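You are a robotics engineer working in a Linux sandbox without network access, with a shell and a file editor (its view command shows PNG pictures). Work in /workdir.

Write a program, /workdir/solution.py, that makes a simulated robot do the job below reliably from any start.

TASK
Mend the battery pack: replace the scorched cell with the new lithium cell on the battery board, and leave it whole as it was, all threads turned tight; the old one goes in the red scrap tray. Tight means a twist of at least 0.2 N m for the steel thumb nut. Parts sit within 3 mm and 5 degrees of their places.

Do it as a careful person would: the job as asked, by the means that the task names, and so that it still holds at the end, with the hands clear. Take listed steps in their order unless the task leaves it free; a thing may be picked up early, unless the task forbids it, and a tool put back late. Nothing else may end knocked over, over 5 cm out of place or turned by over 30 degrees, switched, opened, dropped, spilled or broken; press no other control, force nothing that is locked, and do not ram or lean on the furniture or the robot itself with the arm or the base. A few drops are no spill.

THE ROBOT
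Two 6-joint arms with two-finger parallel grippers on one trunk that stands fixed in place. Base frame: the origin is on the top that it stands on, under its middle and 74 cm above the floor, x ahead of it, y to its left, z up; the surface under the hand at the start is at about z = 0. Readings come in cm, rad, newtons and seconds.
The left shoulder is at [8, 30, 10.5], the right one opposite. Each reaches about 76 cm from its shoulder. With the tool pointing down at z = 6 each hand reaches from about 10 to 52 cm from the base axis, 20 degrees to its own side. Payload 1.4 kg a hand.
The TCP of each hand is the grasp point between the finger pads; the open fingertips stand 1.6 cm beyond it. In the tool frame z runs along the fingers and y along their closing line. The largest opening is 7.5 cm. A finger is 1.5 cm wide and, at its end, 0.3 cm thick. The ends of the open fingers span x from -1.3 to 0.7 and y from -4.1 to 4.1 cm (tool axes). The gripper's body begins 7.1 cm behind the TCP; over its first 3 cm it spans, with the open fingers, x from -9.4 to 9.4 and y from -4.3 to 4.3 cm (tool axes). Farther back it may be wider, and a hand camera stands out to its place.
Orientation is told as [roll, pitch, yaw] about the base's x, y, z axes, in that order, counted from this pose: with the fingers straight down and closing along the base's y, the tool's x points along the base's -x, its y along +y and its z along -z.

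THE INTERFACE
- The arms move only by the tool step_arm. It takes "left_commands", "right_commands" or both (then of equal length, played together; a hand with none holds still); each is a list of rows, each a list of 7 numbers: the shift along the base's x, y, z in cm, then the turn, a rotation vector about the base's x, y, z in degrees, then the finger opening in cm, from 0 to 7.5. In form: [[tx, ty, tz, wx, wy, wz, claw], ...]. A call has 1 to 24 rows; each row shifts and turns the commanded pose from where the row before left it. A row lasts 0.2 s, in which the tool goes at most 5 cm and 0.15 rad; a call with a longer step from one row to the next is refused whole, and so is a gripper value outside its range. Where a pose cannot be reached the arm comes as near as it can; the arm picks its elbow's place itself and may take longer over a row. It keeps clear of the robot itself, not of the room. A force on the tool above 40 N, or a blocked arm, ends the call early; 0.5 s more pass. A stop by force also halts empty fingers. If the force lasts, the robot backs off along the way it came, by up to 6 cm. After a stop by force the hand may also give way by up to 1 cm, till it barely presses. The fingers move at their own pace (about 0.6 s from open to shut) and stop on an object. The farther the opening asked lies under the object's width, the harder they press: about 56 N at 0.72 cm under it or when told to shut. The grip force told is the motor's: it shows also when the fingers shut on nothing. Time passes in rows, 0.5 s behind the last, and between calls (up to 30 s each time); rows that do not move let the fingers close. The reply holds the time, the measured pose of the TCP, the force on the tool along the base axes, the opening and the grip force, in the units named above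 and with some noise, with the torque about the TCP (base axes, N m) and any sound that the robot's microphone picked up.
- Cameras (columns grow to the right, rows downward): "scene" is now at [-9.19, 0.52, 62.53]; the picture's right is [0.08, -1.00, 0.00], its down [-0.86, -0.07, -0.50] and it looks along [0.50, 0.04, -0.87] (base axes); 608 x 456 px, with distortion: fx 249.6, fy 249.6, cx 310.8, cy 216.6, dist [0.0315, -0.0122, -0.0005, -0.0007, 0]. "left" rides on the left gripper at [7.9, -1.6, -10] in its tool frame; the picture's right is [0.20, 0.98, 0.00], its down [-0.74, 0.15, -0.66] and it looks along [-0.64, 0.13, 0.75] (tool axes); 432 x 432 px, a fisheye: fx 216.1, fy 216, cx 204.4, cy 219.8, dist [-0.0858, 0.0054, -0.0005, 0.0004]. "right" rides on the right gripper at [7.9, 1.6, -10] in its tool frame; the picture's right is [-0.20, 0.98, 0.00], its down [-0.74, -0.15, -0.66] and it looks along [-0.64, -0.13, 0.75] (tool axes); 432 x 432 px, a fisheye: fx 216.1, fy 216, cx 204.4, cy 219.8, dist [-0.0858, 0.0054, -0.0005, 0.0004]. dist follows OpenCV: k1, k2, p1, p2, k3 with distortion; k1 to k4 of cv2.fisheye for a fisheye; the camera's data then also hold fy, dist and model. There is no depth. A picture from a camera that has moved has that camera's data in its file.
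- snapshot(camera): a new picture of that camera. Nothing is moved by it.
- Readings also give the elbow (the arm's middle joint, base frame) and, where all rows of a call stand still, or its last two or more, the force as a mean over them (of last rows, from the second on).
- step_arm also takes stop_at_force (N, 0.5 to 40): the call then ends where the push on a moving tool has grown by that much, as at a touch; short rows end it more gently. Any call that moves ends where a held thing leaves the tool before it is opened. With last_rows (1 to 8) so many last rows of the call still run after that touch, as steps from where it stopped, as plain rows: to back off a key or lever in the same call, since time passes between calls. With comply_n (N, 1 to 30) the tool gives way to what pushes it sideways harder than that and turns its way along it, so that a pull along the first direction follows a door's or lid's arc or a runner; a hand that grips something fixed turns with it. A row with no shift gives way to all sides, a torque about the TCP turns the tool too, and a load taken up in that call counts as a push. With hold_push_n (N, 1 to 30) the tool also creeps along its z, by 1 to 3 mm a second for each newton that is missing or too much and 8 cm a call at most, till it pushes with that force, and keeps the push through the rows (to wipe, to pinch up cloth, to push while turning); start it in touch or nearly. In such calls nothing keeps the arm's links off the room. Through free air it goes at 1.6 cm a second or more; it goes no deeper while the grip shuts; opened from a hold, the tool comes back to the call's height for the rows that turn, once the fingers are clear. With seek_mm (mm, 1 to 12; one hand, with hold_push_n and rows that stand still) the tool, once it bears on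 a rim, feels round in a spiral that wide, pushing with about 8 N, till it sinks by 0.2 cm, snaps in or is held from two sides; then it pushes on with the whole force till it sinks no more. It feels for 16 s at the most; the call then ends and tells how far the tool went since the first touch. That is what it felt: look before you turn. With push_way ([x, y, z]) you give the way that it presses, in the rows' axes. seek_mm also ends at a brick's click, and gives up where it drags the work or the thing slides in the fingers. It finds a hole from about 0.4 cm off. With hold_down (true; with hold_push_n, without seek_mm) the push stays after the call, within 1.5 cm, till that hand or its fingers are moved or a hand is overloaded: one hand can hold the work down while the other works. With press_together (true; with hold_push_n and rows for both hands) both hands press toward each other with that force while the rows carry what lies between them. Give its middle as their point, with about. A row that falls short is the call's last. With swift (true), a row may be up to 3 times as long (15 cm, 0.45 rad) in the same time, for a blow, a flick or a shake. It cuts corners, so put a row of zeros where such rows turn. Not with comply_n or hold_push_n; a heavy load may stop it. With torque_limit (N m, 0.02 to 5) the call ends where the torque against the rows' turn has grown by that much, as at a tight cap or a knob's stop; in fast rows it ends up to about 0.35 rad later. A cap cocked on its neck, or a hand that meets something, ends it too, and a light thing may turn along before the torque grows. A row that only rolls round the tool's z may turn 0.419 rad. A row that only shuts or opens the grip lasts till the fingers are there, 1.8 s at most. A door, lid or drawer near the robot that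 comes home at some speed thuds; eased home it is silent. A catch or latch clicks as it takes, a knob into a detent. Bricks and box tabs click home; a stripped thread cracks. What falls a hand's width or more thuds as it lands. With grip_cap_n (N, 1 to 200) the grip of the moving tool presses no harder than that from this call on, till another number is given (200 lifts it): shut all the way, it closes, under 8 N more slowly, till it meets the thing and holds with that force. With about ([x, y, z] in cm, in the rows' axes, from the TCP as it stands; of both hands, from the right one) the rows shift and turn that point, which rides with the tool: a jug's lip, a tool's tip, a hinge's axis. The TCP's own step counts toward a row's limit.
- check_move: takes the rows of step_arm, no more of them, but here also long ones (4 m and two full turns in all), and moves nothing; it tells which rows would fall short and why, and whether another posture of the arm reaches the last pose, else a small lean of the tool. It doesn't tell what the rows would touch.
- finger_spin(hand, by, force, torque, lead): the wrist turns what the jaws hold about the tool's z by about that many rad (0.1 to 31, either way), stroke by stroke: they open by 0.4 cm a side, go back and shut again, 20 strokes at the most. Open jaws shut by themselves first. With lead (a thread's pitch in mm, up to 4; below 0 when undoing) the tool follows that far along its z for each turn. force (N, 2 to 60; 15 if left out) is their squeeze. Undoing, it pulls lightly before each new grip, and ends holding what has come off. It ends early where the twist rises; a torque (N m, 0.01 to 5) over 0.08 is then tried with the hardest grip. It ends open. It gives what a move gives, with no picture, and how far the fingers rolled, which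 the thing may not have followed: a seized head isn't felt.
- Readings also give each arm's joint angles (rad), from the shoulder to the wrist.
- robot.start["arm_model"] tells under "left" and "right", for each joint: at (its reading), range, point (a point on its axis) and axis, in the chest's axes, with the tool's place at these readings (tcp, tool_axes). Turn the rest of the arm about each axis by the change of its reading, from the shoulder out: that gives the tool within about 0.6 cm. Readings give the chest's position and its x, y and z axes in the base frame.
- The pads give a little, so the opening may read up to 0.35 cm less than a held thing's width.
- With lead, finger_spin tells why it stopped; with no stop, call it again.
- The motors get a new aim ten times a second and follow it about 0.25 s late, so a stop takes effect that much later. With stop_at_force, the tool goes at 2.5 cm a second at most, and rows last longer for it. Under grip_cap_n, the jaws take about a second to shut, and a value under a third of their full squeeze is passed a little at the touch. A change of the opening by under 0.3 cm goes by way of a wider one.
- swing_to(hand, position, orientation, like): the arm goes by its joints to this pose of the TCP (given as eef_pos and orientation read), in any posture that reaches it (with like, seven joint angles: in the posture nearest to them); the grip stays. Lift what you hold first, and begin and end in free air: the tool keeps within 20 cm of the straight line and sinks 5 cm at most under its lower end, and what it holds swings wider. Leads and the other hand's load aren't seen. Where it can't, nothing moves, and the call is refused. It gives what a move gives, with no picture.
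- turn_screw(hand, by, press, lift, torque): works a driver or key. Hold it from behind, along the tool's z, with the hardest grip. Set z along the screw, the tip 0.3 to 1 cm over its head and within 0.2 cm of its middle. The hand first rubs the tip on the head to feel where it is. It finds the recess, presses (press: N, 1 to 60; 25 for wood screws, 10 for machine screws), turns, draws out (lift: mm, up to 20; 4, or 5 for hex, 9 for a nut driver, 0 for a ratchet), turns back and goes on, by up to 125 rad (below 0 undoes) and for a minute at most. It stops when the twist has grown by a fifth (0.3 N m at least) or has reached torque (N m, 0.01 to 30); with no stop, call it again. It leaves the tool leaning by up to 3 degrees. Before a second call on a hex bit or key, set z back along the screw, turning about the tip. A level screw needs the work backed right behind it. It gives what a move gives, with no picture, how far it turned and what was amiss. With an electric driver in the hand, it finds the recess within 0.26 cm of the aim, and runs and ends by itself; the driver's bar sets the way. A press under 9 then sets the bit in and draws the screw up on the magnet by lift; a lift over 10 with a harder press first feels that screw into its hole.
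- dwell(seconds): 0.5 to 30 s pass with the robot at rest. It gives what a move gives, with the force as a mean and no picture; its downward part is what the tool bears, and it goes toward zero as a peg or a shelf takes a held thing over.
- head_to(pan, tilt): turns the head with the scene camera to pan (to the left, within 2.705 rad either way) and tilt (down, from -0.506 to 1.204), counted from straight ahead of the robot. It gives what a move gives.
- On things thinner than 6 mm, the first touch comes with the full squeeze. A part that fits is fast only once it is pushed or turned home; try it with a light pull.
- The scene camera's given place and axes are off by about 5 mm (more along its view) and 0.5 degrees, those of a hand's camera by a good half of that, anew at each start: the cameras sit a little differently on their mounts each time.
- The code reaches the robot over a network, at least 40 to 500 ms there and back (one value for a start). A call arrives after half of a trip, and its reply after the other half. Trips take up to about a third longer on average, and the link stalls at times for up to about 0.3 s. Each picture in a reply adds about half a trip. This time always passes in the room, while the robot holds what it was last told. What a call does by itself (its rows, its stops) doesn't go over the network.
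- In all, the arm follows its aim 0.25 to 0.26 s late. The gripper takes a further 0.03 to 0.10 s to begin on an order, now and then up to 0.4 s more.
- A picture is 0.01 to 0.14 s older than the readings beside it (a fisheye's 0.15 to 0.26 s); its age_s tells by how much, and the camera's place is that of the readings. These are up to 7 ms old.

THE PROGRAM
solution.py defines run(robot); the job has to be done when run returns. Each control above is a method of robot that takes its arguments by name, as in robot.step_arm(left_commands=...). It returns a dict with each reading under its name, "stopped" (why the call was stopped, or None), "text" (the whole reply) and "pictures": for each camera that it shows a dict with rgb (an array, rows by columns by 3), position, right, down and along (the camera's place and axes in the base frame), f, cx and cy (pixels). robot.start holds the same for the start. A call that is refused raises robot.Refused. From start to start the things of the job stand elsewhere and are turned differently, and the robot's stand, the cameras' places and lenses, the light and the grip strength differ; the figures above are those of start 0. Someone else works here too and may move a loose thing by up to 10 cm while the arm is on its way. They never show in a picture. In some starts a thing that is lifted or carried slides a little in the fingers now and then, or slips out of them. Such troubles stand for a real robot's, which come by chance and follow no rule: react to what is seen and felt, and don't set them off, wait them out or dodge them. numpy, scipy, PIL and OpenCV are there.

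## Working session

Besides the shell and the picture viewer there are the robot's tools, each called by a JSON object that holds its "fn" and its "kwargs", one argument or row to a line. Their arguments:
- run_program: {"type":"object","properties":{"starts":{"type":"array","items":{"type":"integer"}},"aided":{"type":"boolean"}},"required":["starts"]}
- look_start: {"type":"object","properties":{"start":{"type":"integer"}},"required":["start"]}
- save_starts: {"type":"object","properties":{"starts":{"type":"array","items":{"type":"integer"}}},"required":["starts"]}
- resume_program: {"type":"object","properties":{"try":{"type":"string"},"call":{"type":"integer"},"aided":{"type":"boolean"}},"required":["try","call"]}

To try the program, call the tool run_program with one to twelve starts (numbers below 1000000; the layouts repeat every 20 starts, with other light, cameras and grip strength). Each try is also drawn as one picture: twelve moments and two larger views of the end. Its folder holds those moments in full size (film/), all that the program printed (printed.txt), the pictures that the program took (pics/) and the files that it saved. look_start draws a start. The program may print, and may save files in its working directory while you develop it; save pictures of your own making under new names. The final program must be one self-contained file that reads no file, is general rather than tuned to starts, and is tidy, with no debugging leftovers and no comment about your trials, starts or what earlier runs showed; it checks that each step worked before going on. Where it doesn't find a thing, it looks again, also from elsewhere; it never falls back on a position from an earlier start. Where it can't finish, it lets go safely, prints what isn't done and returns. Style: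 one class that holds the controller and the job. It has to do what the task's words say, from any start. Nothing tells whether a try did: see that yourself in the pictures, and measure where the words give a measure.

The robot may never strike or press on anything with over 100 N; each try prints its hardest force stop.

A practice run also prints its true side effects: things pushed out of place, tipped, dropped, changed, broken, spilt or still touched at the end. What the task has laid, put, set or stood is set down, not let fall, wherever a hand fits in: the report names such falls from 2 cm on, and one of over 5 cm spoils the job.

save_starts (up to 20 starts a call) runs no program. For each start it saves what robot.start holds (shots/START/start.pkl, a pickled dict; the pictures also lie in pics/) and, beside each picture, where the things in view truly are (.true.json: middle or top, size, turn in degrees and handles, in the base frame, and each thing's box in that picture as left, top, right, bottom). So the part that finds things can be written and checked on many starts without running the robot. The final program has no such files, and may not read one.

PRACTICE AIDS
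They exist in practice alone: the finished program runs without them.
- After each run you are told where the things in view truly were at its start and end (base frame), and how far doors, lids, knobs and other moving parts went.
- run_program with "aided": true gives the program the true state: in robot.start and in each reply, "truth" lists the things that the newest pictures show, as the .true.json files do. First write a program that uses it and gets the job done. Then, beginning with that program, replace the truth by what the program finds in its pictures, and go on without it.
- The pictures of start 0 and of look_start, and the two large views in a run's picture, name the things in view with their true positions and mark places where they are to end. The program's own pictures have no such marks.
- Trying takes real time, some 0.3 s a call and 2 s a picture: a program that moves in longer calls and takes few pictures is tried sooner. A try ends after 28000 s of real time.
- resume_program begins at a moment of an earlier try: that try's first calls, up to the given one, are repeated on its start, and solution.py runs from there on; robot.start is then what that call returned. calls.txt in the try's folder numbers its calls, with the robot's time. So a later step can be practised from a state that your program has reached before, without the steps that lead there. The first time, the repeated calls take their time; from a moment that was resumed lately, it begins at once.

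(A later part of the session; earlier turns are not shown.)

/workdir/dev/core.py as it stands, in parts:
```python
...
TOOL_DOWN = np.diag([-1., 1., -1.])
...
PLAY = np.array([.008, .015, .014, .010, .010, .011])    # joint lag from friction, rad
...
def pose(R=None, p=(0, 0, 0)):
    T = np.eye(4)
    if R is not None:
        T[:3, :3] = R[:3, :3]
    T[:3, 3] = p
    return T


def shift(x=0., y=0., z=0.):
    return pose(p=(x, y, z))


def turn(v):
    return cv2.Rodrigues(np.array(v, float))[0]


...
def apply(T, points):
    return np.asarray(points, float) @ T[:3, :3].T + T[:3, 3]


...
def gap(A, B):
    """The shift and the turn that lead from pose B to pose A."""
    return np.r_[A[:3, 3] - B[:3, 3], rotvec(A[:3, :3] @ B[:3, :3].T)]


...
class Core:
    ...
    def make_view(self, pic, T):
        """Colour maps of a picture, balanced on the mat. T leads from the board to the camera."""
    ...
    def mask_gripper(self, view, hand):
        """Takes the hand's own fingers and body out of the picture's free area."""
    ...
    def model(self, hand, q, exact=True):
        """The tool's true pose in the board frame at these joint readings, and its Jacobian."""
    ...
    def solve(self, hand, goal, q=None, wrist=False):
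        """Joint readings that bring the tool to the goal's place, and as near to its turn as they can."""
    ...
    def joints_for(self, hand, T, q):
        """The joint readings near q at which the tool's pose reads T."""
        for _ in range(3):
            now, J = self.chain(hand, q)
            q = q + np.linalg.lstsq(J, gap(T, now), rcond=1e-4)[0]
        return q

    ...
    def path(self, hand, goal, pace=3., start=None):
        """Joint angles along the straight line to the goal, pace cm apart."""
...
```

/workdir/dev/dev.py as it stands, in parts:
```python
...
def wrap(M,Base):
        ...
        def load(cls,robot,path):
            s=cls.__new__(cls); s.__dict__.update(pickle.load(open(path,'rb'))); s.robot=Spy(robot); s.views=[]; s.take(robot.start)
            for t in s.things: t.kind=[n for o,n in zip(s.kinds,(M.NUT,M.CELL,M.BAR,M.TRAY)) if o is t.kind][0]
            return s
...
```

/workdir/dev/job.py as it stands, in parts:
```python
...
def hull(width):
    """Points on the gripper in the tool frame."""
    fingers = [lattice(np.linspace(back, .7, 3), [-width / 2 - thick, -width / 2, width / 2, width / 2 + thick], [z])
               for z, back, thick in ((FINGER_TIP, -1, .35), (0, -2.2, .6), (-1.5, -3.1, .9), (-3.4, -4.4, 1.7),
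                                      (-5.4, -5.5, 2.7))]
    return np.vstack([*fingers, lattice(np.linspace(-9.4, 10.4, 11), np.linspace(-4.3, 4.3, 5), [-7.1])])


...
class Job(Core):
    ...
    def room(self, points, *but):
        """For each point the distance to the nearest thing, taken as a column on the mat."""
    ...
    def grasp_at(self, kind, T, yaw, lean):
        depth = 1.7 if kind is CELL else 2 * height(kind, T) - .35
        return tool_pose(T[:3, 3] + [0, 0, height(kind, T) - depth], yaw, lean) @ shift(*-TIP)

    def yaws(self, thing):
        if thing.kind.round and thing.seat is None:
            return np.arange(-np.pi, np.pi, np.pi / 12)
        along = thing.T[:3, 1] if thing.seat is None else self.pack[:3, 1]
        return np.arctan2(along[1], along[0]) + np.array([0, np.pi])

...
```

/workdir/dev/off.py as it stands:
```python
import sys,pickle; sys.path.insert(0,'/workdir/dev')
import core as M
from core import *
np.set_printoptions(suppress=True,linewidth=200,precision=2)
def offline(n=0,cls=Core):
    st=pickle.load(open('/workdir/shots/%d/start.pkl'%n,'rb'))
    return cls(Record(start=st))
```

{"fn": "run_program", "kwargs": {
  "starts": [0,1,3,11,8,9],
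  "aided": true
}}

```text
start 0: the program crashed; ended at 517 s after 281 calls; force stops 0; side effects: none; picture: runs/016_start0/film.png
truly, at the start (base frame, cm): lithium cell middle [32.0, 5.6, 5.5], turned -90.0 degrees; lithium cell middle [32.0, 3.2, 5.5], turned -90.0 degrees; lithium cell middle [36.6, -10.3, 4.3], turned -96.0 degrees; lithium cell middle [32.0, -1.6, 5.5], turned -90.0 degrees; contact bar middle [32.0, 2.0, 9.2], turned -90.0 degrees; steel thumb nut middle [32.0, 8.8, 10.4], turned -90.0 degrees; steel thumb nut middle [32.0, -4.8, 10.4], turned -90.0 degrees; scorched cell middle [32.0, 0.8, 5.5], turned -90.0 degrees; scrap top [33.0, 26.0, 1.4], turned -90.0 degrees; red scrap tray middle [33.0, 26.0, 2.4], turned -90.0 degrees; cell holder middle [32.0, 2.0, 5.8], turned -90.0 degrees; battery board middle [35.0, 2.0, 1.3], turned -90.0 degrees; battery leaflet middle [65.9, -2.0, 13.3], turned -92.0 degrees
truly, at the end (base frame, cm): lithium cell middle [31.9, 5.5, 5.5], turned -90.0 degrees; lithium cell middle [31.9, 3.1, 5.5], turned -90.0 degrees; lithium cell middle [36.6, -10.3, 4.3], turned -96.0 degrees; lithium cell middle [31.8, -1.7, 5.5], turned -90.0 degrees; contact bar middle [31.9, 1.9, 9.2], turned -90.0 degrees; steel thumb nut middle [23.0, 2.2, 1.7], turned 97.0 degrees; steel thumb nut middle [22.8, -13.3, 1.7], turned -39.0 degrees; scorched cell middle [31.8, 0.7, 5.5], turned -90.0 degrees; scrap top [33.0, 26.0, 1.4], turned -90.0 degrees; cell holder middle [31.8, 1.9, 5.8], turned -90.0 degrees; battery board middle [35.0, 2.0, 1.3], turned -90.0 degrees; red scrap tray middle [33.0, 26.0, 2.4], turned -90.0 degrees; battery leaflet middle [65.9, -2.0, 13.3], turned -92.0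 degrees
  | w 2.57 g 21.1 F [-0.8, 0.1, 0.0] M [0.0, 0.0, -0.01] t 500.1
  stroke turns 6.31 pivot [-0.18 -0.    1.65] drift [0.14 0.01] F [-0.7 -1.3 -0.3] M [-0.05  0.03  0.01] g 21.0 t 501.9
 look 51 l 374 0.64  d 0.09 off [ 0.07  0.09 -0.05] [ 0.2 -0.3  2.4] pack [-0.2   0.08] -0.1 TCP [-0.49  7.22 12.64] tilt [-6.66  7.69] yaw -48.2 w 2.57 # 269
 look 52 l 386 0.66  d 0.1 off [-0.06  0.01 -0.17] [ 0.1 -0.7  1.5] pack [-0.21  0.17] -0.3 TCP [-0.52  7.43 13.59] tilt [-6.23  7.04] yaw -45.1 w 2.57 # 271
   risen 0.846 [-0.02  0.    1.    0.08] [-2.1  1.1 -1.6] [-0.01 -0.05 -0.01]
 look 53 l 419 0.67  d 0.08 off [ 0.04 -0.18 -0.03] [ 0.1 -0.   1. ] pack [-0.2   0.09] -0.2 TCP [-0.63  7.27 15.41] tilt [-7.19  7.44] yaw -45.7 w 2.57 # 274
   hold 54 left nut 20 0.62 x [ 0.01 -0.    0.  ] [ 0.  0. -0.] [-0.3   6.94 13.77] tilt [-0.19  0.06] yaw 2.4 ERR [-0.1   0.14 -0.13] true yaw -35.0 tilt 1
STATE loff at call 274
 look 55 l 233 0.78  d 0.06 off [-0.2  -0.37 -0.  ] [-0.5 -1.1  1.1] pack [-0.21  0.07] -0.2 TCP [-9.51  0.43  5.3 ] tilt [-8.81  0.36] yaw -4.7 w 2.57 # 277
   hold 56 left nut 16 0.5 x [-0.    0.01 -0.  ] [ 0.  0. -0.] [-9.08  0.41  3.65] tilt [ 1.36 -0.61] yaw 43.4 ERR [ 0.02  0.21 -0.05] true yaw 6.0 tilt 1
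   hold 57 left nut 16 0.52 x [-0.13  0.01  0.07] [ -0.  -13.9   0. ] [-8.81  0.39  3.62] tilt [-12.47   0.47] yaw 44.1 ERR [ 0.29  0.19 -0.08] true yaw 6.0 tilt 1
 look 58 l 233 0.64  d 0.06 off [0.09 0.05 0.11] [ 0.  -0.1  0.2] pack [-0.21  0.07] -0.3 TCP [-9.29 -0.07  6.12] tilt [-10.35   1.05] yaw -3.3 w 4.54 # 281
   find 59 left nut 32 0.64 score 0.99 [-9.02  0.34  1.7 ] tilt [-0. -0.] yaw 0.0 ERR [-0.02  0.14 -0.  ] true yaw 7.0 tilt 0
      truth steel thumb nut [-9.   0.2  1.7] 97.0 0
      truth steel thumb nut [ -9.2 -15.3   1.7] -39.0 0
STATE lparked at call 281
real time 1006
Traceback (most recent call last):
  File "solution.py", line 7, in run
    try: go(c)
         ~~^^^
  File "solution.py", line 15, in go
    h=c.nearest(c.bar.T[:3,3]); c.pick(h,c.bar,.25); c.dump('baroff'); c.park(h); c.tr('bar'); c.dump('barparked')
                                ~~~~~~^^^^^^^^^^^^^
  File "/workdir/dev/job.py", line 192, in pick
    raise Trouble(f'the {thing.name} is out of reach')
core.Trouble: the contact bar is out of reach

start 1: the program crashed; ended at 607 s after 362 calls; force stops 0; side effects: none; picture: runs/016_start1/film.png
truly, at the start (base frame, cm): lithium cell middle [27.0, 0.6, 5.5], turned -90.0 degrees; lithium cell middle [27.0, -1.8, 5.5], turned -90.0 degrees; lithium cell middle [36.7, -17.0, 4.3], turned 28.0 degrees; lithium cell middle [27.0, -6.6, 5.5], turned -90.0 degrees; contact bar middle [27.0, -3.0, 9.2], turned -90.0 degrees; steel thumb nut middle [27.0, 3.8, 10.4], turned -90.0 degrees; steel thumb nut middle [27.0, -9.8, 10.4], turned -90.0 degrees; scorched cell middle [27.0, -4.2, 5.5], turned -90.0 degrees; scrap top [28.0, 21.0, 1.4], turned -90.0 degrees; red scrap tray middle [28.0, 21.0,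 2.4], turned -90.0 degrees; battery board middle [30.0, -3.0, 1.3], turned -90.0 degrees; cell holder middle [27.0, -3.0, 5.8], turned -90.0 degrees; battery leaflet middle [60.0, -2.9, 13.3], turned -92.0 degrees; blue t-shirt middle [31.7, 70.7, 3.2], its own corners (two of the hem, then the upper outer ends) [[29.5, 68.1, 0.1], [30.4, 74.4, 0.1], [29.4, 79.7, 0.1], [35.6, 67.2, 0.1]], the middle of its top edge [32.8, 72.7, 5.8], 18% lying open
truly, at the end (base frame, cm): lithium cell middle [26.9, 0.2, 5.5], turned -91.0 degrees; lithium cell middle [26.8, -2.2, 5.5], turned -91.0 degrees; lithium cell middle [36.7, -17.0, 4.3], turned 28.0 degrees; lithium cell middle [26.7, -6.9, 5.5], turned -91.0 degrees; contact bar middle [28.5, -35.9, 1.5], turned -180.0 degrees; steel thumb nut middle [17.9, 10.6, 1.7], turned 26.0 degrees; steel thumb nut middle [18.5, -2.2, 1.7], turned 46.0 degrees; scorched cell middle [26.8, -4.6, 5.5], turned -91.0 degrees; scrap top [28.0, 21.0, 1.4], turned -90.0 degrees; red scrap tray middle [28.0, 21.0, 2.4], turned -90.0 degrees; cell holder middle [26.8, -3.4, 5.8], turned -91.0 degrees; battery board middle [30.0, -3.0, 1.3], turned -90.0 degrees; battery leaflet middle [60.0, -2.9, 13.3], turned -92.0 degrees; blue t-shirt middle [31.7, 70.7, 3.2], its own corners (two of the hem, then the upper outer ends) [[29.5, 68.1, 0.1], [30.4, 74.4, 0.1], [29.4, 79.7, 0.1], [35.6, 67.2, 0.1]], the middle of its top edge [32.8, 72.7, 5.8], 18% lying open
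4  0.01] [-0.  -0.2 -0.3] pack [-0.17 -0.26] -1.0 TCP [ 0.02 -1.   12.64] tilt [ -0.08 -13.95] yaw 88.6 w 4.97 # 346
   #349 step_arm {'grip_cap_n': 40} | None |  | w 2.56 g 32.0 F [1.0, 1.7, 0.6] M [0.0, 0.0, -0.05] t 590.3
 look 82 r 226 0.72  d 0.24 off [0.   0.06 0.14] [0.  0.7 0.2] pack [-0.25 -0.25] -1.0 TCP [-0.3  -0.94 10.52] tilt [ -0.28 -14.1 ] yaw 89.2 w 2.56 # 350
 look 83 r 180 0.96 LOST d 0.34 off [-0.07  0.07  0.13] [-0.   0.3  0.2] pack [-0.19 -0.25] -1.0 TCP [-0.2 -1.  11.6] tilt [  0.2  -14.04] yaw 89.1 w 2.56 # 352
   risen 1.208 [0. 0. 1. 0.] [-0.3 -0.2 -1.1] [ 0.01 -0.02 -0.01]
 look 84 r 198 0.96  d 0.21 off [-0.2  -0.02  0.02] [-0.1 -0.   0.1] pack [-0.15 -0.23] -0.9 TCP [-0.1  -0.89 14.45] tilt [  0.44 -14.41] yaw 89.0 w 2.56 # 355
   hold 85 contact bar 55 0.75 x [0.01 0.01 0.02] [ 0.  0. -0.] [-0.08 -0.2  13.11] tilt [ 0.71 -0.28] yaw -0.9 ERR [0.22 0.2  0.01] true yaw -1.0 tilt 0
STATE baroff at call 355
 look 86 r 123 0.87  d 0.04 off [ 0.2   0.58 -0.3 ] [-1.5  0.2  1.7] pack [-0.16 -0.3 ] -1.1 TCP [  0.55 -34.04   5.25] tilt [-14.02  -0.7 ] yaw -2.5 w 2.56 # 358
   hold 87 contact bar 30 0.41 x [-0.   -0.01 -0.  ] [ 0. -0. -0.] [  1.23 -34.07   3.91] tilt [ 0.07 -1.32] yaw -92.2 ERR [-0.07  0.03 -0.09] true yaw 88.0 tilt 1
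   hold 88 contact bar 29 0.4 x [ 0.   -0.01 -0.04] [-0.   0.1 -0. ] [  1.22 -34.07   3.94] tilt [ 0.22 -1.35] yaw -92.2 ERR [-0.08  0.03 -0.06] true yaw 88.0 tilt 1
 look 89 r 135 0.83  d 0.03 off [-0.15  0.1   0.08] [0.1 0.2 0.2] pack [-0.18 -0.33] -1.1 TCP [  1.31 -32.65   6.14] tilt [-14.81  -0.83] yaw 0.4 w 4.56 # 362
   find 90 contact bar 20 0.16 score 0.91 [  1.5  -32.72   1.5 ] tilt [ 0. -0.] yaw 89.1 ERR [-0.    0.18  0.  ] true yaw -90.0 tilt 0
      truth contact bar [  1.5 -32.9   1.5] -180.0 0
STATE barparked at call 362
real time 1246
Traceback (most recent call last):
  File "solution.py", line 7, in run
    try: go(c)
         ~~^^^
  File "solution.py", line 17, in go
    h=c.nearest(c.tray.T[:3,3]); c.pick(h,old,.44); c.dump('oldoff'); c.scrap(h); c.tr('scorched'); c.dump('scrapped')
                                 ~~~~~~^^^^^^^^^^^
  File "/workdir/dev/job.py", line 192, in pick
    raise Trouble(f'the {thing.name} is out of reach')
core.Trouble: the old cell is out of reach

start 3: the program crashed; ended at 599 s after 282 calls; force stops 0; side effects: pk board is still touched; picture: runs/016_start3/film.png
truly, at the start (base frame, cm): lithium cell middle [27.0, -9.4, 5.5], turned -90.0 degrees; lithium cell middle [27.0, -11.8, 5.5], turned -90.0 degrees; lithium cell middle [19.6, -19.2, 4.3], turned 44.0 degrees; lithium cell middle [27.0, -16.6, 5.5], turned -90.0 degrees; contact bar middle [27.0, -13.0, 9.2], turned -90.0 degrees; steel thumb nut middle [27.0, -6.2, 10.4], turned -90.0 degrees; steel thumb nut middle [27.0, -19.8, 10.4], turned -90.0 degrees; scorched cell middle [27.0, -14.2, 5.5], turned -90.0 degrees; scrap top [28.0, 11.0, 1.4], turned -90.0 degrees; battery board middle [30.0, -13.0, 1.3], turned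 -90.0 degrees; cell holder middle [27.0, -13.0, 5.8], turned -90.0 degrees; red scrap tray middle [28.0, 11.0, 2.4], turned -90.0 degrees; battery leaflet middle [60.0, -14.9, 13.3], turned -89.0 degrees; blue t-shirt middle [31.7, 60.7, 3.2], its own corners (two of the hem, then the upper outer ends) [[29.5, 58.1, 0.1], [30.4, 64.4, 0.1], [29.4, 69.7, 0.1], [35.6, 57.2, 0.1]], the middle of its top edge [32.8, 62.7, 5.8], 18% lying open
truly, at the end (base frame, cm): lithium cell middle [26.2, -9.4, 5.5], turned -87.0 degrees; lithium cell middle [26.3, -11.8, 5.5], turned -88.0 degrees; lithium cell middle [19.6, -19.2, 4.3], turned 44.0 degrees; lithium cell middle [26.5, -16.5, 5.5], turned -88.0 degrees; contact bar middle [18.1, -2.7, 1.5], turned -91.0 degrees; steel thumb nut middle [36.0, -13.4, 1.7], turned -2.0 degrees; steel thumb nut middle [37.4, -20.5, 1.7], turned 40.0 degrees; scorched cell middle [26.4, -14.1, 5.5], turned -88.0 degrees; scrap top [28.0, 11.0, 1.4], turned -90.0 degrees; cell holder middle [26.3, -13.0, 5.8], turned -88.0 degrees; battery board middle [30.0, -13.0, 1.3], turned -90.0 degrees; battery leaflet middle [60.0, -14.9, 13.3], turned -89.0 degrees; red scrap tray middle [28.0, 11.0, 2.4], turned -90.0 degrees
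8 0.95 score 0.88 [-8.81 10.43  1.5 ] tilt [ 0. -0.] yaw -0.5 ERR [0.09 0.13 0.  ] true yaw -1.0 tilt 0
      truth contact bar [-8.9 10.3  1.5] -91.0 0
STATE barparked at call 269
 look 72 l 356 0.73  d 0.06 off [-0.07 -0.06  0.06] [-0.8  0.  -0.2] pack [-0.52  0.05] 0.3 TCP [-0.81 -0.46 15.27] tilt [-1.24 24.91] yaw -89.9 w 4.18 # 273
 look 73 l 173 0.5 LOST d 0.11 off [-0.73 -0.24 -0.53] [-1.9 -4.6 -1.1] pack [-0.41  0.36] -1.1 TCP [ 1.41  0.46 10.39] tilt [40.05 40.77] yaw 133.3 w 4.18 # 276
   #277 step_arm {} | None | the left forearm leant on something, up to 7 N | w 4.18 g 0.0 F [2.4, -1.3, 0.6] M [-0.05, -0.12, -0.01] t 591.3
   #278 step_arm {} | None | the left forearm leant on something, up to 17 N | w 4.18 g 0.1 F [-3.6, 0.8, 3.6] M [0.02, -0.06, -0.09] t 592.5
   #279 step_arm {} | None | the left forearm leant on something, up to 30 N | w 4.18 g 0.0 F [-3.8, 2.8, 5.6] M [0.07, 0.04, -0.02] t 593.8
   #280 step_arm {} | stopped in row 2 (left hand): the arm was blocked (forearm on something outside); the commanded pose is now the measured one | the left forearm leant on something, up to 35 N / hardest press of base, trunk or arm so far: 35 N / stops so far: 1 / stopped in row 2 (left hand): the arm was blocked (forearm on something outside); the commanded pose is now the measured one | w 4.18 g 0.1 F [0.6, 0.8, 0.2] M [0.08, 0.04, 0.01] t 595.3
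   #281 step_arm {'grip_cap_n': 40} | None | the left forearm leant on something, up to 10 N / hardest press of base, trunk or arm so far: 35 N / stops so far: 1 | w 0.01 g 0.1 F [0.9, 0.3, 0.2] M [0.0, 0.01, -0.03] t 597.7
   #282 step_arm {} | None | the left forearm leant on something, up to 5 N / hardest press of base, trunk or arm so far: 35 N / stops so far: 1 | w 4.19 g 0.1 F [-2.0, 0.8, 1.3] M [-0.02, 0.01, 0.0] t 599.1
real time 1154
Traceback (most recent call last):
  File "solution.py", line 7, in run
    try: go(c)
         ~~^^^
  File "solution.py", line 17, in go
    h=c.nearest(c.tray.T[:3,3]); c.pick(h,old,.44); c.dump('oldoff'); c.scrap(h); c.tr('scorched'); c.dump('scrapped')
                                 ~~~~~~^^^^^^^^^^^
  File "/workdir/dev/job.py", line 192, in pick
    raise Trouble(f'the {thing.name} is out of reach')
core.Trouble: the old cell is out of reach

start 11: the program crashed; ended at 645 s after 295 calls; force stops 0; side effects: pk board is still touched; picture: runs/016_start11/film.png
truly, at the start (base frame, cm): lithium cell middle [27.0, -9.4, 5.5], turned -90.0 degrees; lithium cell middle [27.0, -11.8, 5.5], turned -90.0 degrees; lithium cell middle [22.9, -32.7, 4.3], turned 142.0 degrees; lithium cell middle [27.0, -16.6, 5.5], turned -90.0 degrees; contact bar middle [27.0, -13.0, 9.2], turned -90.0 degrees; steel thumb nut middle [27.0, -6.2, 10.4], turned -90.0 degrees; steel thumb nut middle [27.0, -19.8, 10.4], turned -90.0 degrees; scorched cell middle [27.0, -14.2, 5.5], turned -90.0 degrees; scrap top [29.5, 3.3, 1.4], turned -11.0 degrees; battery board middle [30.0, -13.0, 1.3], turned -90.0 degrees; cell holder middle [27.0, -13.0, 5.8], turned -90.0 degrees; battery leaflet middle [61.1,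 -14.8, 13.3], turned -89.0 degrees; red scrap tray middle [29.5, 3.3, 2.4], turned -11.0 degrees; blue t-shirt middle [31.7, 60.7, 3.2], its own corners (two of the hem, then the upper outer ends) [[29.5, 58.1, 0.1], [30.4, 64.4, 0.1], [29.4, 69.7, 0.1], [35.6, 57.2, 0.1]], the middle of its top edge [32.8, 62.7, 5.8], 18% lying open
truly, at the end (base frame, cm): lithium cell middle [26.1, -9.3, 5.5], turned -87.0 degrees; lithium cell middle [26.2, -11.7, 5.5], turned -87.0 degrees; lithium cell middle [22.9, -32.7, 4.3], turned 142.0 degrees; lithium cell middle [26.4, -16.5, 5.5], turned -87.0 degrees; contact bar middle [27.0, -45.8, 1.5], turned 180.0 degrees; steel thumb nut middle [36.1, -10.3, 1.7], turned -7.0 degrees; steel thumb nut middle [37.4, -17.3, 1.7], turned 28.0 degrees; scorched cell middle [26.3, -14.1, 5.5], turned -87.0 degrees; scrap top [29.5, 3.3, 1.4], turned -11.0 degrees; cell holder middle [26.3, -12.9, 5.8], turned -87.0 degrees; battery board middle [30.0, -13.0, 1.3], turned -90.0 degrees; red scrap tray middle [29.5, 3.3, 2.4], turned -11.0 degrees; battery leaflet middle [61.1, -14.8, 13.3], turned -89.0 degrees
   3.65] tilt [-0.41 -1.16] yaw -89.1 ERR [ 0.05 -0.03 -0.05] true yaw -89.0 tilt 1
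 look 71 r 133 0.92  d 0.03 off [ 0.08 -0.03  0.04] [-0.1 -0.1  0.1] pack [-0.48  0.13] 1.2 TCP [ -0.42 -32.63   5.98] tilt [-15.14  -1.63] yaw -1.2 w 4.55 # 282
   find 72 contact bar 44 0.35 score 0.95 [ -0.39 -32.78   1.5 ] tilt [-0.  0.] yaw 89.5 ERR [-0.39  0.02  0.  ] true yaw -90.0 tilt 0
      truth contact bar [  0.  -32.8   1.5] 180.0 0
STATE barparked at call 282
 look 73 l 322 0.65  d 0.06 off [-0.05 -0.01  0.15] [-0.5 -0.1 -0.1] pack [-0.55  0.08] 1.0 TCP [-1.04 -0.47 14.91] tilt [-1.48 25.06] yaw -89.0 w 4.22 # 286
 look 74 l 161 0.44 LOST d 0.18 off [-1.59  0.08 -0.94] [-3.4 -4.9  1.5] pack [-0.49 -0.12] 1.4 TCP [ 1.92  0.31 10.88] tilt [41.42 39.4 ] yaw 131.9 w 4.22 # 289
   #291 step_arm {} | None | the left forearm leant on something, up to 12 N | w 4.14 g 0.1 F [0.2, 2.3, 6.1] M [0.3, -0.13, -0.1] t 637.6
   #292 step_arm {} | stopped in row 2 (left hand): the arm was blocked (forearm on something outside); the commanded pose is now the measured one | the left forearm leant on something, up to 30 N / stops so far: 1 / stopped in row 2 (left hand): the arm was blocked (forearm on something outside); the commanded pose is now the measured one | w 4.19 g 0.1 F [0.3, 1.1, 1.0] M [0.04, 0.03, -0.03] t 639.4
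   #293 step_arm {} | None | the left forearm leant on something, up to 13 N / stops so far: 1 | w 4.19 g 0.1 F [-2.1, 1.6, 4.1] M [0.0, 0.02, 0.01] t 640.7
   #294 step_arm {'grip_cap_n': 40} | None | the left forearm leant on something, up to 14 N / stops so far: 1 | w 0.03 g 0.0 F [-1.4, 2.1, 3.2] M [0.0, 0.03, 0.02] t 643.0
   #295 step_arm {} | None | the left forearm leant on something, up to 13 N / stops so far: 1 | w 4.19 g 0.0 F [-2.0, 3.1, 1.9] M [-0.01, 0.02, 0.0] t 644.8
real time 1267
Traceback (most recent call last):
  File "solution.py", line 7, in run
    try: go(c)
         ~~^^^
  File "solution.py", line 17, in go
    h=c.nearest(c.tray.T[:3,3]); c.pick(h,old,.44); c.dump('oldoff'); c.scrap(h); c.tr('scorched'); c.dump('scrapped')
                                 ~~~~~~^^^^^^^^^^^
  File "/workdir/dev/job.py", line 192, in pick
    raise Trouble(f'the {thing.name} is out of reach')
core.Trouble: the old cell is out of reach

start 8: the program crashed; ended at 470 s after 217 calls; force stops 0; side effects: none; picture: runs/016_start8/film.png
truly, at the start (base frame, cm): lithium cell middle [32.0, -4.4, 5.5], turned -90.0 degrees; lithium cell middle [32.0, -6.8, 5.5], turned -90.0 degrees; lithium cell middle [34.0, 4.3, 4.3], turned -70.0 degrees; lithium cell middle [32.0, -11.6, 5.5], turned -90.0 degrees; contact bar middle [32.0, -8.0, 9.2], turned -90.0 degrees; steel thumb nut middle [32.0, -1.2, 10.4], turned -90.0 degrees; steel thumb nut middle [32.0, -14.8, 10.4], turned -90.0 degrees; scorched cell middle [32.0, -9.2, 5.5], turned -90.0 degrees; scrap top [33.0, 16.0, 1.4], turned -90.0 degrees; red scrap tray middle [33.0, 16.0, 2.4], turned -90.0 degrees; battery board middle [35.0, -8.0, 1.3], turned -90.0 degrees;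 cell holder middle [32.0, -8.0, 5.8], turned -90.0 degrees; battery leaflet middle [65.8, -7.3, 13.3], turned -91.0 degrees; blue t-shirt middle [36.7, 65.7, 3.2], its own corners (two of the hem, then the upper outer ends) [[34.5, 63.1, 0.1], [35.4, 69.4, 0.1], [34.4, 74.7, 0.1], [40.6, 62.2, 0.1]], the middle of its top edge [37.8, 67.7, 5.8], 18% lying open
truly, at the end (base frame, cm): lithium cell middle [32.0, -4.4, 5.5], turned -90.0 degrees; lithium cell middle [32.0, -6.8, 5.5], turned -90.0 degrees; lithium cell middle [34.0, 4.3, 4.3], turned -70.0 degrees; lithium cell middle [32.0, -11.6, 5.5], turned -90.0 degrees; contact bar middle [32.0, -8.0, 9.2], turned -90.0 degrees; steel thumb nut middle [32.0, -1.2, 10.9], turned -150.0 degrees; steel thumb nut middle [23.2, -8.5, 1.7], turned 13.0 degrees; scorched cell middle [32.0, -9.2, 5.5], turned -90.0 degrees; scrap top [33.0, 16.0, 1.4], turned -90.0 degrees; cell holder middle [32.0, -8.0, 5.8], turned -90.0 degrees; battery board middle [35.0, -8.0, 1.3], turned -90.0 degrees; red scrap tray middle [33.0, 16.0, 2.4], turned -90.0 degrees; battery leaflet middle [65.8, -7.3, 13.3], turned -91.0 degrees; blue t-shirt middle [36.7, 65.7, 3.2], its own corners (two of the hem, then the upper outer ends) [[34.5, 63.1, 0.1], [35.4, 69.4, 0.1], [34.4, 74.7, 0.1], [40.6, 62.2, 0.1]], the middle of its top edge [37.8, 67.7, 5.8], 18% lying open
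6] tilt [-6.16  7.21] yaw -45.4 w 4.38 # 186
   surround [0.11 0.45 0.41] 0.012
 look 43 r 341 0.83  d 0.08 off [0.02 0.03 0.01] [ 0.1  0.2 -0.5] pack [-0.12  0.11] 0.0 TCP [-0.45  7.09 12.37] tilt [-6.07  7.3 ] yaw -48.7 w 4.38 # 190
   surround [ 0.01  0.17 -0.21] 0.006
   #192 step_arm {'grip_cap_n': 25} | None |  | w 2.57 g 22.3 F [0.9, -0.3, 3.7] M [-0.07, 0.05, -0.02] t 419.2
  stroke turns 4.26 pivot [-0.23  0.    1.65] drift [ 0.08 -0.01] F [0.7 0.9 5.3] M [ 0.    0.08 -0.01] g 20.7 t 424.9
 look 44 r 337 0.82  d 0.08 off [ 0.02 -0.09 -0.04] [-0.2 -0.   0. ] pack [-0.1   0.11] 0.1 TCP [-0.54  7.   12.05] tilt [-5.93  7.21] yaw -46.2 w 4.41 # 197
   surround [0.11 0.3  0.18] 0.013
   #201 step_arm {'grip_cap_n': 25} | None |  | w 2.58 g 21.4 F [-1.0, -1.3, 0.3] M [0.09, -0.17, -0.03] t 439.2
  stroke turns 4.79 pivot [-0.28  0.    1.66] drift [ 0.07 -0.01] F [ 0.9 -0.7  3.5] M [-0.05  0.01 -0.01] g 20.4 t 444.9
 look 45 r 335 0.8  d 0.08 off [ 0.03 -0.09  0.02] [ 0.1 -0.  -0.1] pack [-0.11  0.13] 0.2 TCP [-0.69  6.87 11.91] tilt [-5.51  7.61] yaw -45.4 w 4.43 # 205
   surround [0.24 0.46 0.36] 0.024
 look 46 r 335 0.82  d 0.08 off [0.06 0.07 0.  ] [ 0.  -0.  -0.1] pack [-0.14  0.1 ] 0.0 TCP [-0.37  7.14 12.85] tilt [-6.65  6.41] yaw -49.3 w 4.43 # 209
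   surround [-0.12  0.08 -0.58] 0.015
 look 47 r 330 0.82  d 0.08 off [-0.21  0.18  0.03] [0.1 0.  0.1] pack [-0.13  0.09] 0.0 TCP [-0.33  7.16 12.68] tilt [-6.13  6.88] yaw -49.5 w 4.43 # 212
   surround [-0.04  0.02 -0.41] 0.004
 look 48 r 329 0.83  d 0.08 off [-0.03  0.1   0.  ] [0.  0.1 0. ] pack [-0.15  0.12] 0.0 TCP [-0.48  7.15 12.55] tilt [-6.46  6.55] yaw -49.7 w 4.43 # 215
   surround [ 0.04  0.06 -0.28] 0.012
real time 933
Traceback (most recent call last):
  File "solution.py", line 7, in run
    try: go(c)
         ~~^^^
  File "solution.py", line 14, in go
    c.undo(h,nut,turns); c.dump(nut.name[0]+'off'); c.park(h); c.tr('nut'); c.dump(nut.name[0]+'parked')
    ~~~~~~^^^^^^^^^^^^^
  File "/workdir/dev/job.py", line 365, in undo
    self.surround(hand, nut, low)
    ~~~~~~~~~~~~~^^^^^^^^^^^^^^^^
  File "/workdir/dev/job.py", line 345, in surround
    raise Trouble(f'the fingers do not settle around the {nut.name}')
core.Trouble: the fingers do not settle around the left nut

start 9: the program crashed; ended at 545 s after 307 calls; force stops 0; side effects: none; picture: runs/016_start9/film.png
truly, at the start (base frame, cm): lithium cell middle [27.0, 5.6, 5.5], turned -90.0 degrees; lithium cell middle [27.0, 3.2, 5.5], turned -90.0 degrees; lithium cell middle [17.1, -17.5, 4.3], turned -125.0 degrees; lithium cell middle [27.0, -1.6, 5.5], turned -90.0 degrees; contact bar middle [27.0, 2.0, 9.2], turned -90.0 degrees; steel thumb nut middle [27.0, 8.8, 10.4], turned -90.0 degrees; steel thumb nut middle [27.0, -4.8, 10.4], turned -90.0 degrees; scorched cell middle [27.0, 0.8, 5.5], turned -90.0 degrees; scrap top [28.0, 26.0, 1.4], turned -90.0 degrees; red scrap tray middle [28.0, 26.0, 2.4], turned -90.0 degrees; battery leaflet middle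 [60.1, 6.4, 13.3], turned -88.0 degrees; battery board middle [30.0, 2.0, 1.3], turned -90.0 degrees; cell holder middle [27.0, 2.0, 5.8], turned -90.0 degrees
truly, at the end (base frame, cm): lithium cell middle [27.0, 5.3, 5.5], turned -90.0 degrees; lithium cell middle [27.0, 2.9, 5.5], turned -90.0 degrees; lithium cell middle [17.1, -17.5, 4.3], turned -125.0 degrees; lithium cell middle [27.0, -1.9, 5.5], turned -90.0 degrees; contact bar middle [27.1, 1.7, 9.2], turned -90.0 degrees; steel thumb nut middle [17.9, 6.8, 1.7], turned -62.0 degrees; steel thumb nut middle [18.0, 0.3, 1.7], turned -59.0 degrees; scrap top [28.0, 26.0, 1.4], turned -90.0 degrees; cell holder middle [27.0, 1.7, 5.8], turned -90.0 degrees; battery board middle [30.0, 2.0, 1.3], turned -90.0 degrees; red scrap tray middle [28.0, 26.0, 2.4], turned -90.0 degrees; battery leaflet middle [60.1, 6.4, 13.3], turned -88.0 degrees
ck [-0.1  -0.23] 0.2 TCP [-0.3   7.23 12.45] tilt [-0.09  8.88] yaw -87.4 w 4.44 # 289
   surround [ 0.13 -0.25 -0.04] 0.009
   #293 step_arm {'grip_cap_n': 25} | None |  | w 2.57 g 21.7 F [0.1, -1.1, 2.0] M [0.0, 0.04, 0.0] t 526.5
  stroke turns 6.16 pivot [-0.11 -0.    1.63] drift [0.05 0.14] F [-1.8  1.3  3. ] M [-0.05 -0.06 -0.04] g 21.3 t 529.1
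 look 65 l 493 0.72  d 0.06 off [ 0.07  0.1  -0.06] [-0.3 -0.2  3.7] pack [ 0.02 -0.27] 0.1 TCP [-0.37  6.64 12.32] tilt [-8.59  2.52] yaw -17.1 w 2.57 # 295
 look 66 l 472 0.72  d 0.07 off [ 0.09  0.08 -0.06] [-0.3 -0.4  1.8] pack [ 0.02 -0.3 ] -0.0 TCP [-0.4   6.73 13.36] tilt [-8.45  1.51] yaw -13.2 w 2.57 # 297
   risen 1.092 [-0.01  0.    1.   -0.05] [-1.1  1.4 -1.6] [ 0.02 -0.01 -0.01]
 look 67 l 464 0.7  d 0.05 off [ 0.12  0.08 -0.03] [-0.4 -0.3  1.7] pack [ 0.04 -0.31] -0.1 TCP [-0.27  6.62 14.74] tilt [-8.85  1.76] yaw -13.9 w 2.57 # 300
   hold 68 left nut 26 0.84 x [ 0.01 -0.01  0.01] [-0.  0.  0.] [ 0.11  6.53 13.4 ] tilt [-0.1  -0.27] yaw 3.4 ERR [ 0.01  0.03 -0.1 ] true yaw -88.0 tilt 1
STATE loff at call 300
 look 69 l 143 0.69  d 0.24 off [-0.34 -0.03  0.19] [-0.7 -0.   1.4] pack [-0.05 -0.31] 0.1 TCP [-8.83  4.79  4.64] tilt [-1.63  7.74] yaw -78.9 w 2.57 # 303
   hold 70 left nut 21 0.68 x [-0. -0.  0.] [ 0.  0. -0.] [-8.77  4.43  3.3 ] tilt [ 0.22 -1.06] yaw -61.7 ERR [-0.07 -0.07 -0.2 ] true yaw 26.0 tilt 2
 look 71 l 179 0.76  d 0.24 off [ 0.03 -0.01  0.07] [ 0.3 -0.   0.2] pack [-0.01 -0.31] 0.1 TCP [-9.09  4.91  6.42] tilt [-1.98  9.19] yaw -77.2 w 4.56 # 307
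   find 72 left nut 39 0.78 score 0.99 [-9.09  4.85  1.7 ] tilt [ 0. -0.] yaw 1.2 ERR [ 0.01  0.05 -0.  ] true yaw 28.0 tilt 0
      truth steel thumb nut [-9.1  4.8  1.7] -62.0 0
      truth steel thumb nut [-9.  -1.7  1.7] -59.0 0
STATE lparked at call 307
real time 1184
Traceback (most recent call last):
  File "solution.py", line 7, in run
    try: go(c)
         ~~^^^
  File "solution.py", line 15, in go
    h=c.nearest(c.bar.T[:3,3]); c.pick(h,c.bar,.25); c.dump('baroff'); c.park(h); c.tr('bar'); c.dump('barparked')
                                ~~~~~~^^^^^^^^^^^^^
  File "/workdir/dev/job.py", line 192, in pick
    raise Trouble(f'the {thing.name} is out of reach')
core.Trouble: the contact bar is out of reach
```

```bash
cd /workdir && cat > dev/ld.py <<'E'
import sys,pickle,os,io,contextlib; sys.path.insert(0,'/workdir/dev')
import job as M
from job import *
from dev import *
def ld(run,name,start=None):
    n=int(run.split('start')[1])%20 if start is None else start
    st=pickle.load(open('/workdir/shots/%d/start.pkl'%n,'rb'))
    D=wrap(M,Job); take=D.take; D.take=lambda s,r:r
    c=D.load(Record(start=st,Refused=Exception),'/workdir/runs/%s/state_%s.pkl'%(run,name)); D.take=take
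    return c
def views(run): return {v['k']:v for v in pickle.load(open('/workdir/runs/%s/views.pkl'%run,'rb'))}
def remake(c,v):
    h=[h for h in c.hands if h.name==v['hand']][0]; h.mount,h.width=v['mount'],v['width']; c.pack=v['pack']
    for t,(n,T,seat) in zip(c.things,v['things']): t.T,t.seat=T,seat
    view=c.make_view(v['pic'],v['T']); c.mask_gripper(view,h); view.tool=inv(v['T'])@h.mount; view.pack=v['pack']; view.located=True
    c.robot.truth=v['truth']; h.grip=v['grip']; h.load=([t for t in c.things if t.name==v['load']] or [None])[0]
    return h,view
E
cat > dev/t11.py <<'E'
from ld import *
for run,name,th,lean in (('016_start0','lparked','bar',.25),('016_start9','lparked','bar',.25),('016_start3','barparked','old',.44),('016_start1','barparked','old',.44)):
    c=ld(run,name); h=c.hands[0]; t=c.bar if th=='bar' else c.cells[2]
    print(run,np.round(h.errors,2))
    for yaw in c.yaws(t)[1:]:
        for dz in (0,2.6,3,7):
            g=shift(z=dz)@c.grasp_at(t.kind,t.T,yaw,lean); q=c.solve(h,g); print('  ',dz,q,gap(g,c.model(h,q)[0]),c.room(apply(g,hull(5)),t).min().round(2))
E
python3 dev/t11.py; grep -h -A1 "risen" runs/016_*/printed.txt | grep risen | cut -c1-120; grep -c "stroke turns" runs/016_*/printed.txt; for f in runs/016_*/printed.txt; do grep -E "stroke turns|risen|NUT" $f | awk '/stroke/{t=$3} /risen/{printf "%s:%s ", t,$2} /NUT/{printf "| "}'; echo; done
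```

```text
016_start0 [-0.02 -0.01  0.04  0.03 -0.01  0.03  0.72 -0.12  0.22]
   0 [0.37 0.63 1.94 1.51 0.06 2.03] [ 0.05 -0.28  0.2   1.27  1.21  1.39] 1.61
   2.6 [0.37 0.54 1.93 1.51 0.06 2.03] [ 0.04 -0.27  0.22  1.24  1.29  1.44] 3.16
   3 [0.37 0.53 1.93 1.51 0.06 2.03] [ 0.04 -0.27  0.23  1.24  1.31  1.45] 3.51
   7 [0.37 0.42 1.9  1.51 0.06 2.03] [ 0.02 -0.27  0.25  1.19  1.44  1.53] 7.3
016_start9 [-0.01 -0.02  0.02  0.02  0.   -0.    0.38 -0.58 -0.16]
   0 [0.42 0.55 2.09 1.51 0.06 2.03] [ 0.02 -0.31  0.23  1.32  1.16  1.43] 1.61
   2.6 [0.42 0.46 2.09 1.51 0.06 2.03] [ 0.   -0.3   0.25  1.29  1.25  1.49] 3.16
   3 [0.42 0.45 2.09 1.51 0.06 2.03] [ 0.   -0.3   0.26  1.29  1.27  1.5 ] 3.51
   7 [0.42 0.32 2.05 1.51 0.06 2.03] [-0.02 -0.28  0.28  1.24  1.42  1.58] 7.3
016_start3 [-0.01  0.02  0.    0.02  0.    0.01  0.44 -0.66  0.08]
   0 [ 1.11  0.6   1.2   0.91  1.38 -0.43] [-0. -0. -0.  0.  0. -0.] 1.6
   2.6 [ 1.11  0.61  1.08  1.01  1.38 -0.43] [ 0. -0.  0.  0.  0. -0.] 1.82
   3 [ 1.11  0.61  1.06  1.03  1.38 -0.43] [ 0. -0.  0.  0.  0. -0.] 1.97
   7 [ 1.11  0.66  0.81  1.23  1.38 -0.43] [ 0. -0.  0.  0.  0. -0.] 5.22
016_start1 [-0.   -0.   -0.01 -0.07 -0.   -0.   -1.35  0.13  0.05]
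   0 [0.55 0.76 1.8  1.51 0.06 2.03] [ 0.03 -0.31  0.2   1.28  1.38  1.46] 1.6
   2.6 [0.55 0.69 1.8  1.51 0.06 2.03] [ 0.03 -0.3   0.22  1.26  1.46  1.49] 1.82
   3 [0.55 0.67 1.8  1.51 0.06 2.03] [ 0.03 -0.3   0.22  1.26  1.47  1.49] 1.97
   7 [0.55 0.57 1.79 1.51 0.06 2.03] [ 0.01 -0.29  0.25  1.24  1.59  1.54] 5.22
   risen 1.224 [-0.01  0.    1.    0.06] [-1.2 -2.  -2.3] [ 0.02 -0.04 -0.01]
   risen 0.846 [-0.02  0.    1.    0.08] [-2.1  1.1 -1.6] [-0.01 -0.05 -0.01]
   risen 0.038 [-0.01 -0.02  1.    0.24] [-1.7 -0.8 -9.4] [-0.18 -0.1  -0.01]
   risen 0.023 [-0.01 -0.02  1.    0.24] [-0.4 -0.2 -8.4] [-0.12 -0.02 -0.06]
   risen -0.022 [-0.01 -0.01  1.    0.1 ] [-0.7 -1.  -7.6] [-0.03 -0.06 -0.03]
   risen 1.135 [-0.01 -0.    1.    0.07] [-0.8 -0.8 -1.6] [-0.02 -0.05 -0.04]
   risen 0.824 [-0.   0.   1.   0.1] [-1.2  2.3 -1.6] [-0.06  0.01 -0.03]
   risen 1.208 [0. 0. 1. 0.] [-0.3 -0.2 -1.1] [ 0.01 -0.02 -0.01]
   risen -0.0 [-0.   -0.01  1.    0.19] [-0.4  0.3 -9.8] [-0.22 -0.06 -0.06]
   risen 0.003 [-0.   -0.    1.    0.12] [-0.5 -1.6 -7.8] [-0.07 -0.03 -0.03]
   risen -0.014 [-0.   -0.    1.    0.12] [-1.1 -0.2 -8.7] [-0.13 -0.04 -0.04]
   risen 1.02 [-0.    0.    1.    0.09] [-1.4 -1.1 -1.3] [0.02 0.   0.01]
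   risen 1.034 [-0.    0.    1.    0.06] [-0.5 -1.  -1.4] [ 0.03 -0.03 -0.02]
   risen 1.005 [ 0.  0.  1. -0.] [-0.4 -0.4 -1.8] [-0.03 -0.06 -0.02]
   risen -0.01 [-0.  -0.   1.   0.1] [-0.3  0.  -7.6] [ 0.   -0.06  0.  ]
   risen 0.009 [-0.01 -0.03  1.    0.32] [-0.3  0.1 -8.9] [-0.07 -0.06 -0.03]
   risen -0.036 [-0.   -0.01  1.    0.1 ] [-0.9 -0.5 -6.6] [ 0.02 -0.06  0.02]
   risen 0.896 [-0.   -0.    1.    0.06] [-0.3 -0.6 -1.6] [-0.04 -0.03 -0.03]
   risen 1.089 [-0.01 -0.01  1.    0.06] [-1.6 -1.  -0.9] [ 0.    0.01 -0.03]
   risen 1.135 [ 0.  0.  1. -0.] [-0.8 -0.5 -1.8] [ 0.   -0.03 -0.03]
   risen 0.554 [-0.    0.    1.    0.05] [-1.2 -0.6 -1.8] [ 0.01 -0.03 -0.03]
   risen 0.016 [-0.01 -0.02  1.    0.23] [-0.7  0.5 -9. ] [-0.11 -0.06 -0.04]
   risen -0.018 [-0.01 -0.02  1.    0.19] [-1.2 -2.2 -8.3] [-0.08 -0.09 -0.03]
   risen -0.028 [-0.   -0.01  1.    0.12] [-1.  -2.1 -7.7] [-0.02 -0.05 -0.06]
   risen 0.935 [-0.01 -0.    1.    0.05] [-1.5 -1.3 -1.1] [ 0.02  0.01 -0.01]
   risen 1.092 [-0.01  0.    1.   -0.05] [-1.1  1.4 -1.6] [ 0.02 -0.01 -0.01]
runs/016_start0/printed.txt:29
runs/016_start1/printed.txt:32
runs/016_start11/printed.txt:26
runs/016_start3/printed.txt:26
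runs/016_start8/printed.txt:21
runs/016_start9/printed.txt:31
| 6.00:1.224 | 6.31:0.846 
| 5.52:0.038 5.71:0.023 5.92:-0.022 6.11:1.135 | 6.17:0.824 6.17:1.208 
| 5.51:-0.0 5.71:0.003 5.91:-0.014 6.11:1.02 | 6.16:1.034 6.16:1.005 
| 5.50:-0.01 5.71:0.009 5.91:-0.036 6.11:0.896 | 6.16:1.089 6.16:1.135 
| 6.00:0.554 | 
| 5.51:0.016 5.71:-0.018 5.91:-0.028 6.11:0.935 | 6.16:1.092 
```

```bash
cd /workdir && cat > dev/t12.py <<'E'
from off import *
from scipy.optimize import least_squares
for s in (0,1):
    L,hands=pickle.load(open('/workdir/runs/015_start%d/log.pkl'%s,'rb')); h=hands[1]; c=offline(s)
    L=[l for l in L if l[0] in('a','free','hover','down','up','sweep') and abs(l[3]).max()<9]
    W=np.array([np.sign(l[5])*(abs(l[5])>.7*PLAY) for l in L])
    for l,w in zip(L,W):
        if l[0]=='sweep': w[[0,1,2,5]]=0
    def res(x,useoff=True):
        out=[]
        for l,w in zip(L,W):
            T=pose(l[1][:3,:3]@turn(x[:3]*useoff),l[1][:3,3]+x[3:6]*useoff)
            e=c.joints_for(h,T,l[2])-l[2]
            out.append((e-x[6:12]-w*x[12:18])*abs(w)*1000)
        return np.r_[np.ravel(out),x[3:6]*2,x[6:12]*200,x[:3]*10]
    for u in (False,True):
        r=least_squares(res,np.zeros(18),args=(u,),x_scale=.01); x=r.x
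        print(s,'rot(base rpy)',1000*(TOOL_DOWN@x[:3]),'p',x[3:6],'sag',1000*x[6:12],'f',1000*x[12:],'rms',np.sqrt((r.fun[:W.size].reshape(-1,6)**2).sum(0)/abs(W).sum(0)))
    print(1000*np.array(c.robot.start['right_orientation']),c.robot.start['right_eef_pos'])
E
python3 dev/t12.py; grep -n "look\|surround\|stroke" runs/016_start8/printed.txt | sed -n '58,75p' | cut -c1-190; python3 - <<'E'
import cv2,numpy as np
cv2.imwrite('/workdir/v/a.png',np.hstack([cv2.imread('/workdir/runs/016_start9/d065_look.jpg')[80:780,130:780],cv2.imread('/workdir/runs/016_start1/d083_look.jpg')[80:780,130:780]]))
E
```

```text
0 rot(base rpy) [0. 0. 0.] p [0. 0. 0.] sag [ 0.37 -1.56  0.81 -0.63 -1.41 -0.03] f [ 5.35 17.43 11.84  7.93 11.23 11.55] rms [1.95 3.28 5.3  3.75 2.26 2.92]
0 rot(base rpy) [-1.31  0.61  5.79] p [-0.01  0.1   0.06] sag [ 3.88  0.92 -5.37  2.93 -1.09 -2.02] f [ 5.64 16.52 11.96  7.95 10.68 11.4 ] rms [1.87 3.09 4.42 2.71 2.5  2.74]
[12. 12. -5.] [39.74, -29.39, 12.5]
1 rot(base rpy) [0. 0. 0.] p [0. 0. 0.] sag [-2.69  0.04 -2.18 -0.37 -0.15 -3.33] f [ 6.35 12.01 13.02 10.5   9.11 11.56] rms [2.82 1.64 3.8  3.69 2.93 4.47]
1 rot(base rpy) [1.9  1.34 1.15] p [-0.13  0.14  0.3 ] sag [  3.9    0.86 -14.66  11.27  -0.62   1.95] f [ 5.99 12.77 13.41 10.37  8.27 10.78] rms [2.81 1.4  3.01 3.41 2.75 4.5 ]
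[ 9. 10. -7.] [39.8, -29.49, 12.49]
89:  stroke turns 1.60 pivot [-0.25 -0.    1.66] drift [ 0.06 -0.  ] F [-0.1 -1.1  3.3] M [-0.1   0.19 -0.07] g 21.7 t 313.8
90: look 34 r 341 0.8  d 0.09 off [ 0.03  0.   -0.02] [-0.1 -0.1  0.1] pack [-0.1   0.09] 0.1 TCP [-0.44  6.86 11.76] tilt [-6.28  7.02] yaw -44.3 w 4.38 # 144
91:   surround [0.01 0.37 0.2 ] 0.011
93:  stroke turns 2.13 pivot [-0.22 -0.    1.65] drift [0.07 0.  ] F [1.6 0.9 4.5] M [-0.04  0.06 -0.04] g 21.3 t 331.3
94: look 35 r 343 0.8  d 0.08 off [ 0.   -0.03  0.01] [ 0.   0.1 -0. ] pack [-0.11  0.11] 0.1 TCP [-0.53  6.68 11.68] tilt [-6.    7.53] yaw -44.4 w 4.41 # 151
95:   surround [0.1  0.6  0.33] 0.021
96: look 36 r 328 0.82  d 0.08 off [-0.17  0.24  0.02] [ 0.2  0.  -0.1] pack [-0.12  0.1 ] 0.0 TCP [-0.41  6.95 12.01] tilt [-6.1   7.35] yaw -48.9 w 4.41 # 155
97:   surround [ 0.03  0.25 -0.01] 0.006
99:  stroke turns 2.66 pivot [-0.31  0.    1.67] drift [ 0.08 -0.01] F [0.9 0.4 4. ] M [-0.12  0.14 -0.05] g 21.6 t 354.2
100: look 37 r 334 0.82  d 0.09 off [ 0.11 -0.12  0.01] [-0.1 -0.1  0.1] pack [-0.11  0.09] 0.0 TCP [-0.49  7.1  11.77] tilt [-6.34  6.7 ] yaw -46.2 w 4.34 # 163
101:   surround [0.03 0.16 0.29] 0.001
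102: look 38 r 329 0.83  d 0.08 off [-0.07  0.1  -0.01] [-0.  -0.  -0.2] pack [-0.13  0.11] 0.0 TCP [-0.45  7.18 12.39] tilt [-6.08  7.01] yaw -49.8 w 4.34 # 166
103:   surround [ 0.04  0.06 -0.33] 0.002
104: look 39 r 328 0.83  d 0.09 off [-0.05  0.09  0.02] [ 0.1  0.1 -0. ] pack [-0.13  0.1 ] 0.0 TCP [-0.55  7.29 12.45] tilt [-6.52  6.56] yaw -49.0 w 4.34 # 169
105:   surround [ 0.13 -0.09 -0.4 ] 0.011
106: look 40 r 324 0.84  d 0.08 off [ 0.1  -0.07 -0.01] [ 0.1  0.  -0.4] pack [-0.12  0.11] 0.0 TCP [-0.63  7.22 12.09] tilt [-6.2   6.85] yaw -49.1 w 4.34 # 172
107:   surround [ 0.17  0.05 -0.02] 0.004
109:  stroke turns 3.20 pivot [-0.21 -0.    1.65] drift [ 0.08 -0.01] F [ 0.8 -0.5  4.8] M [-0.02  0.15 -0.02] g 20.9 t 385.2
```

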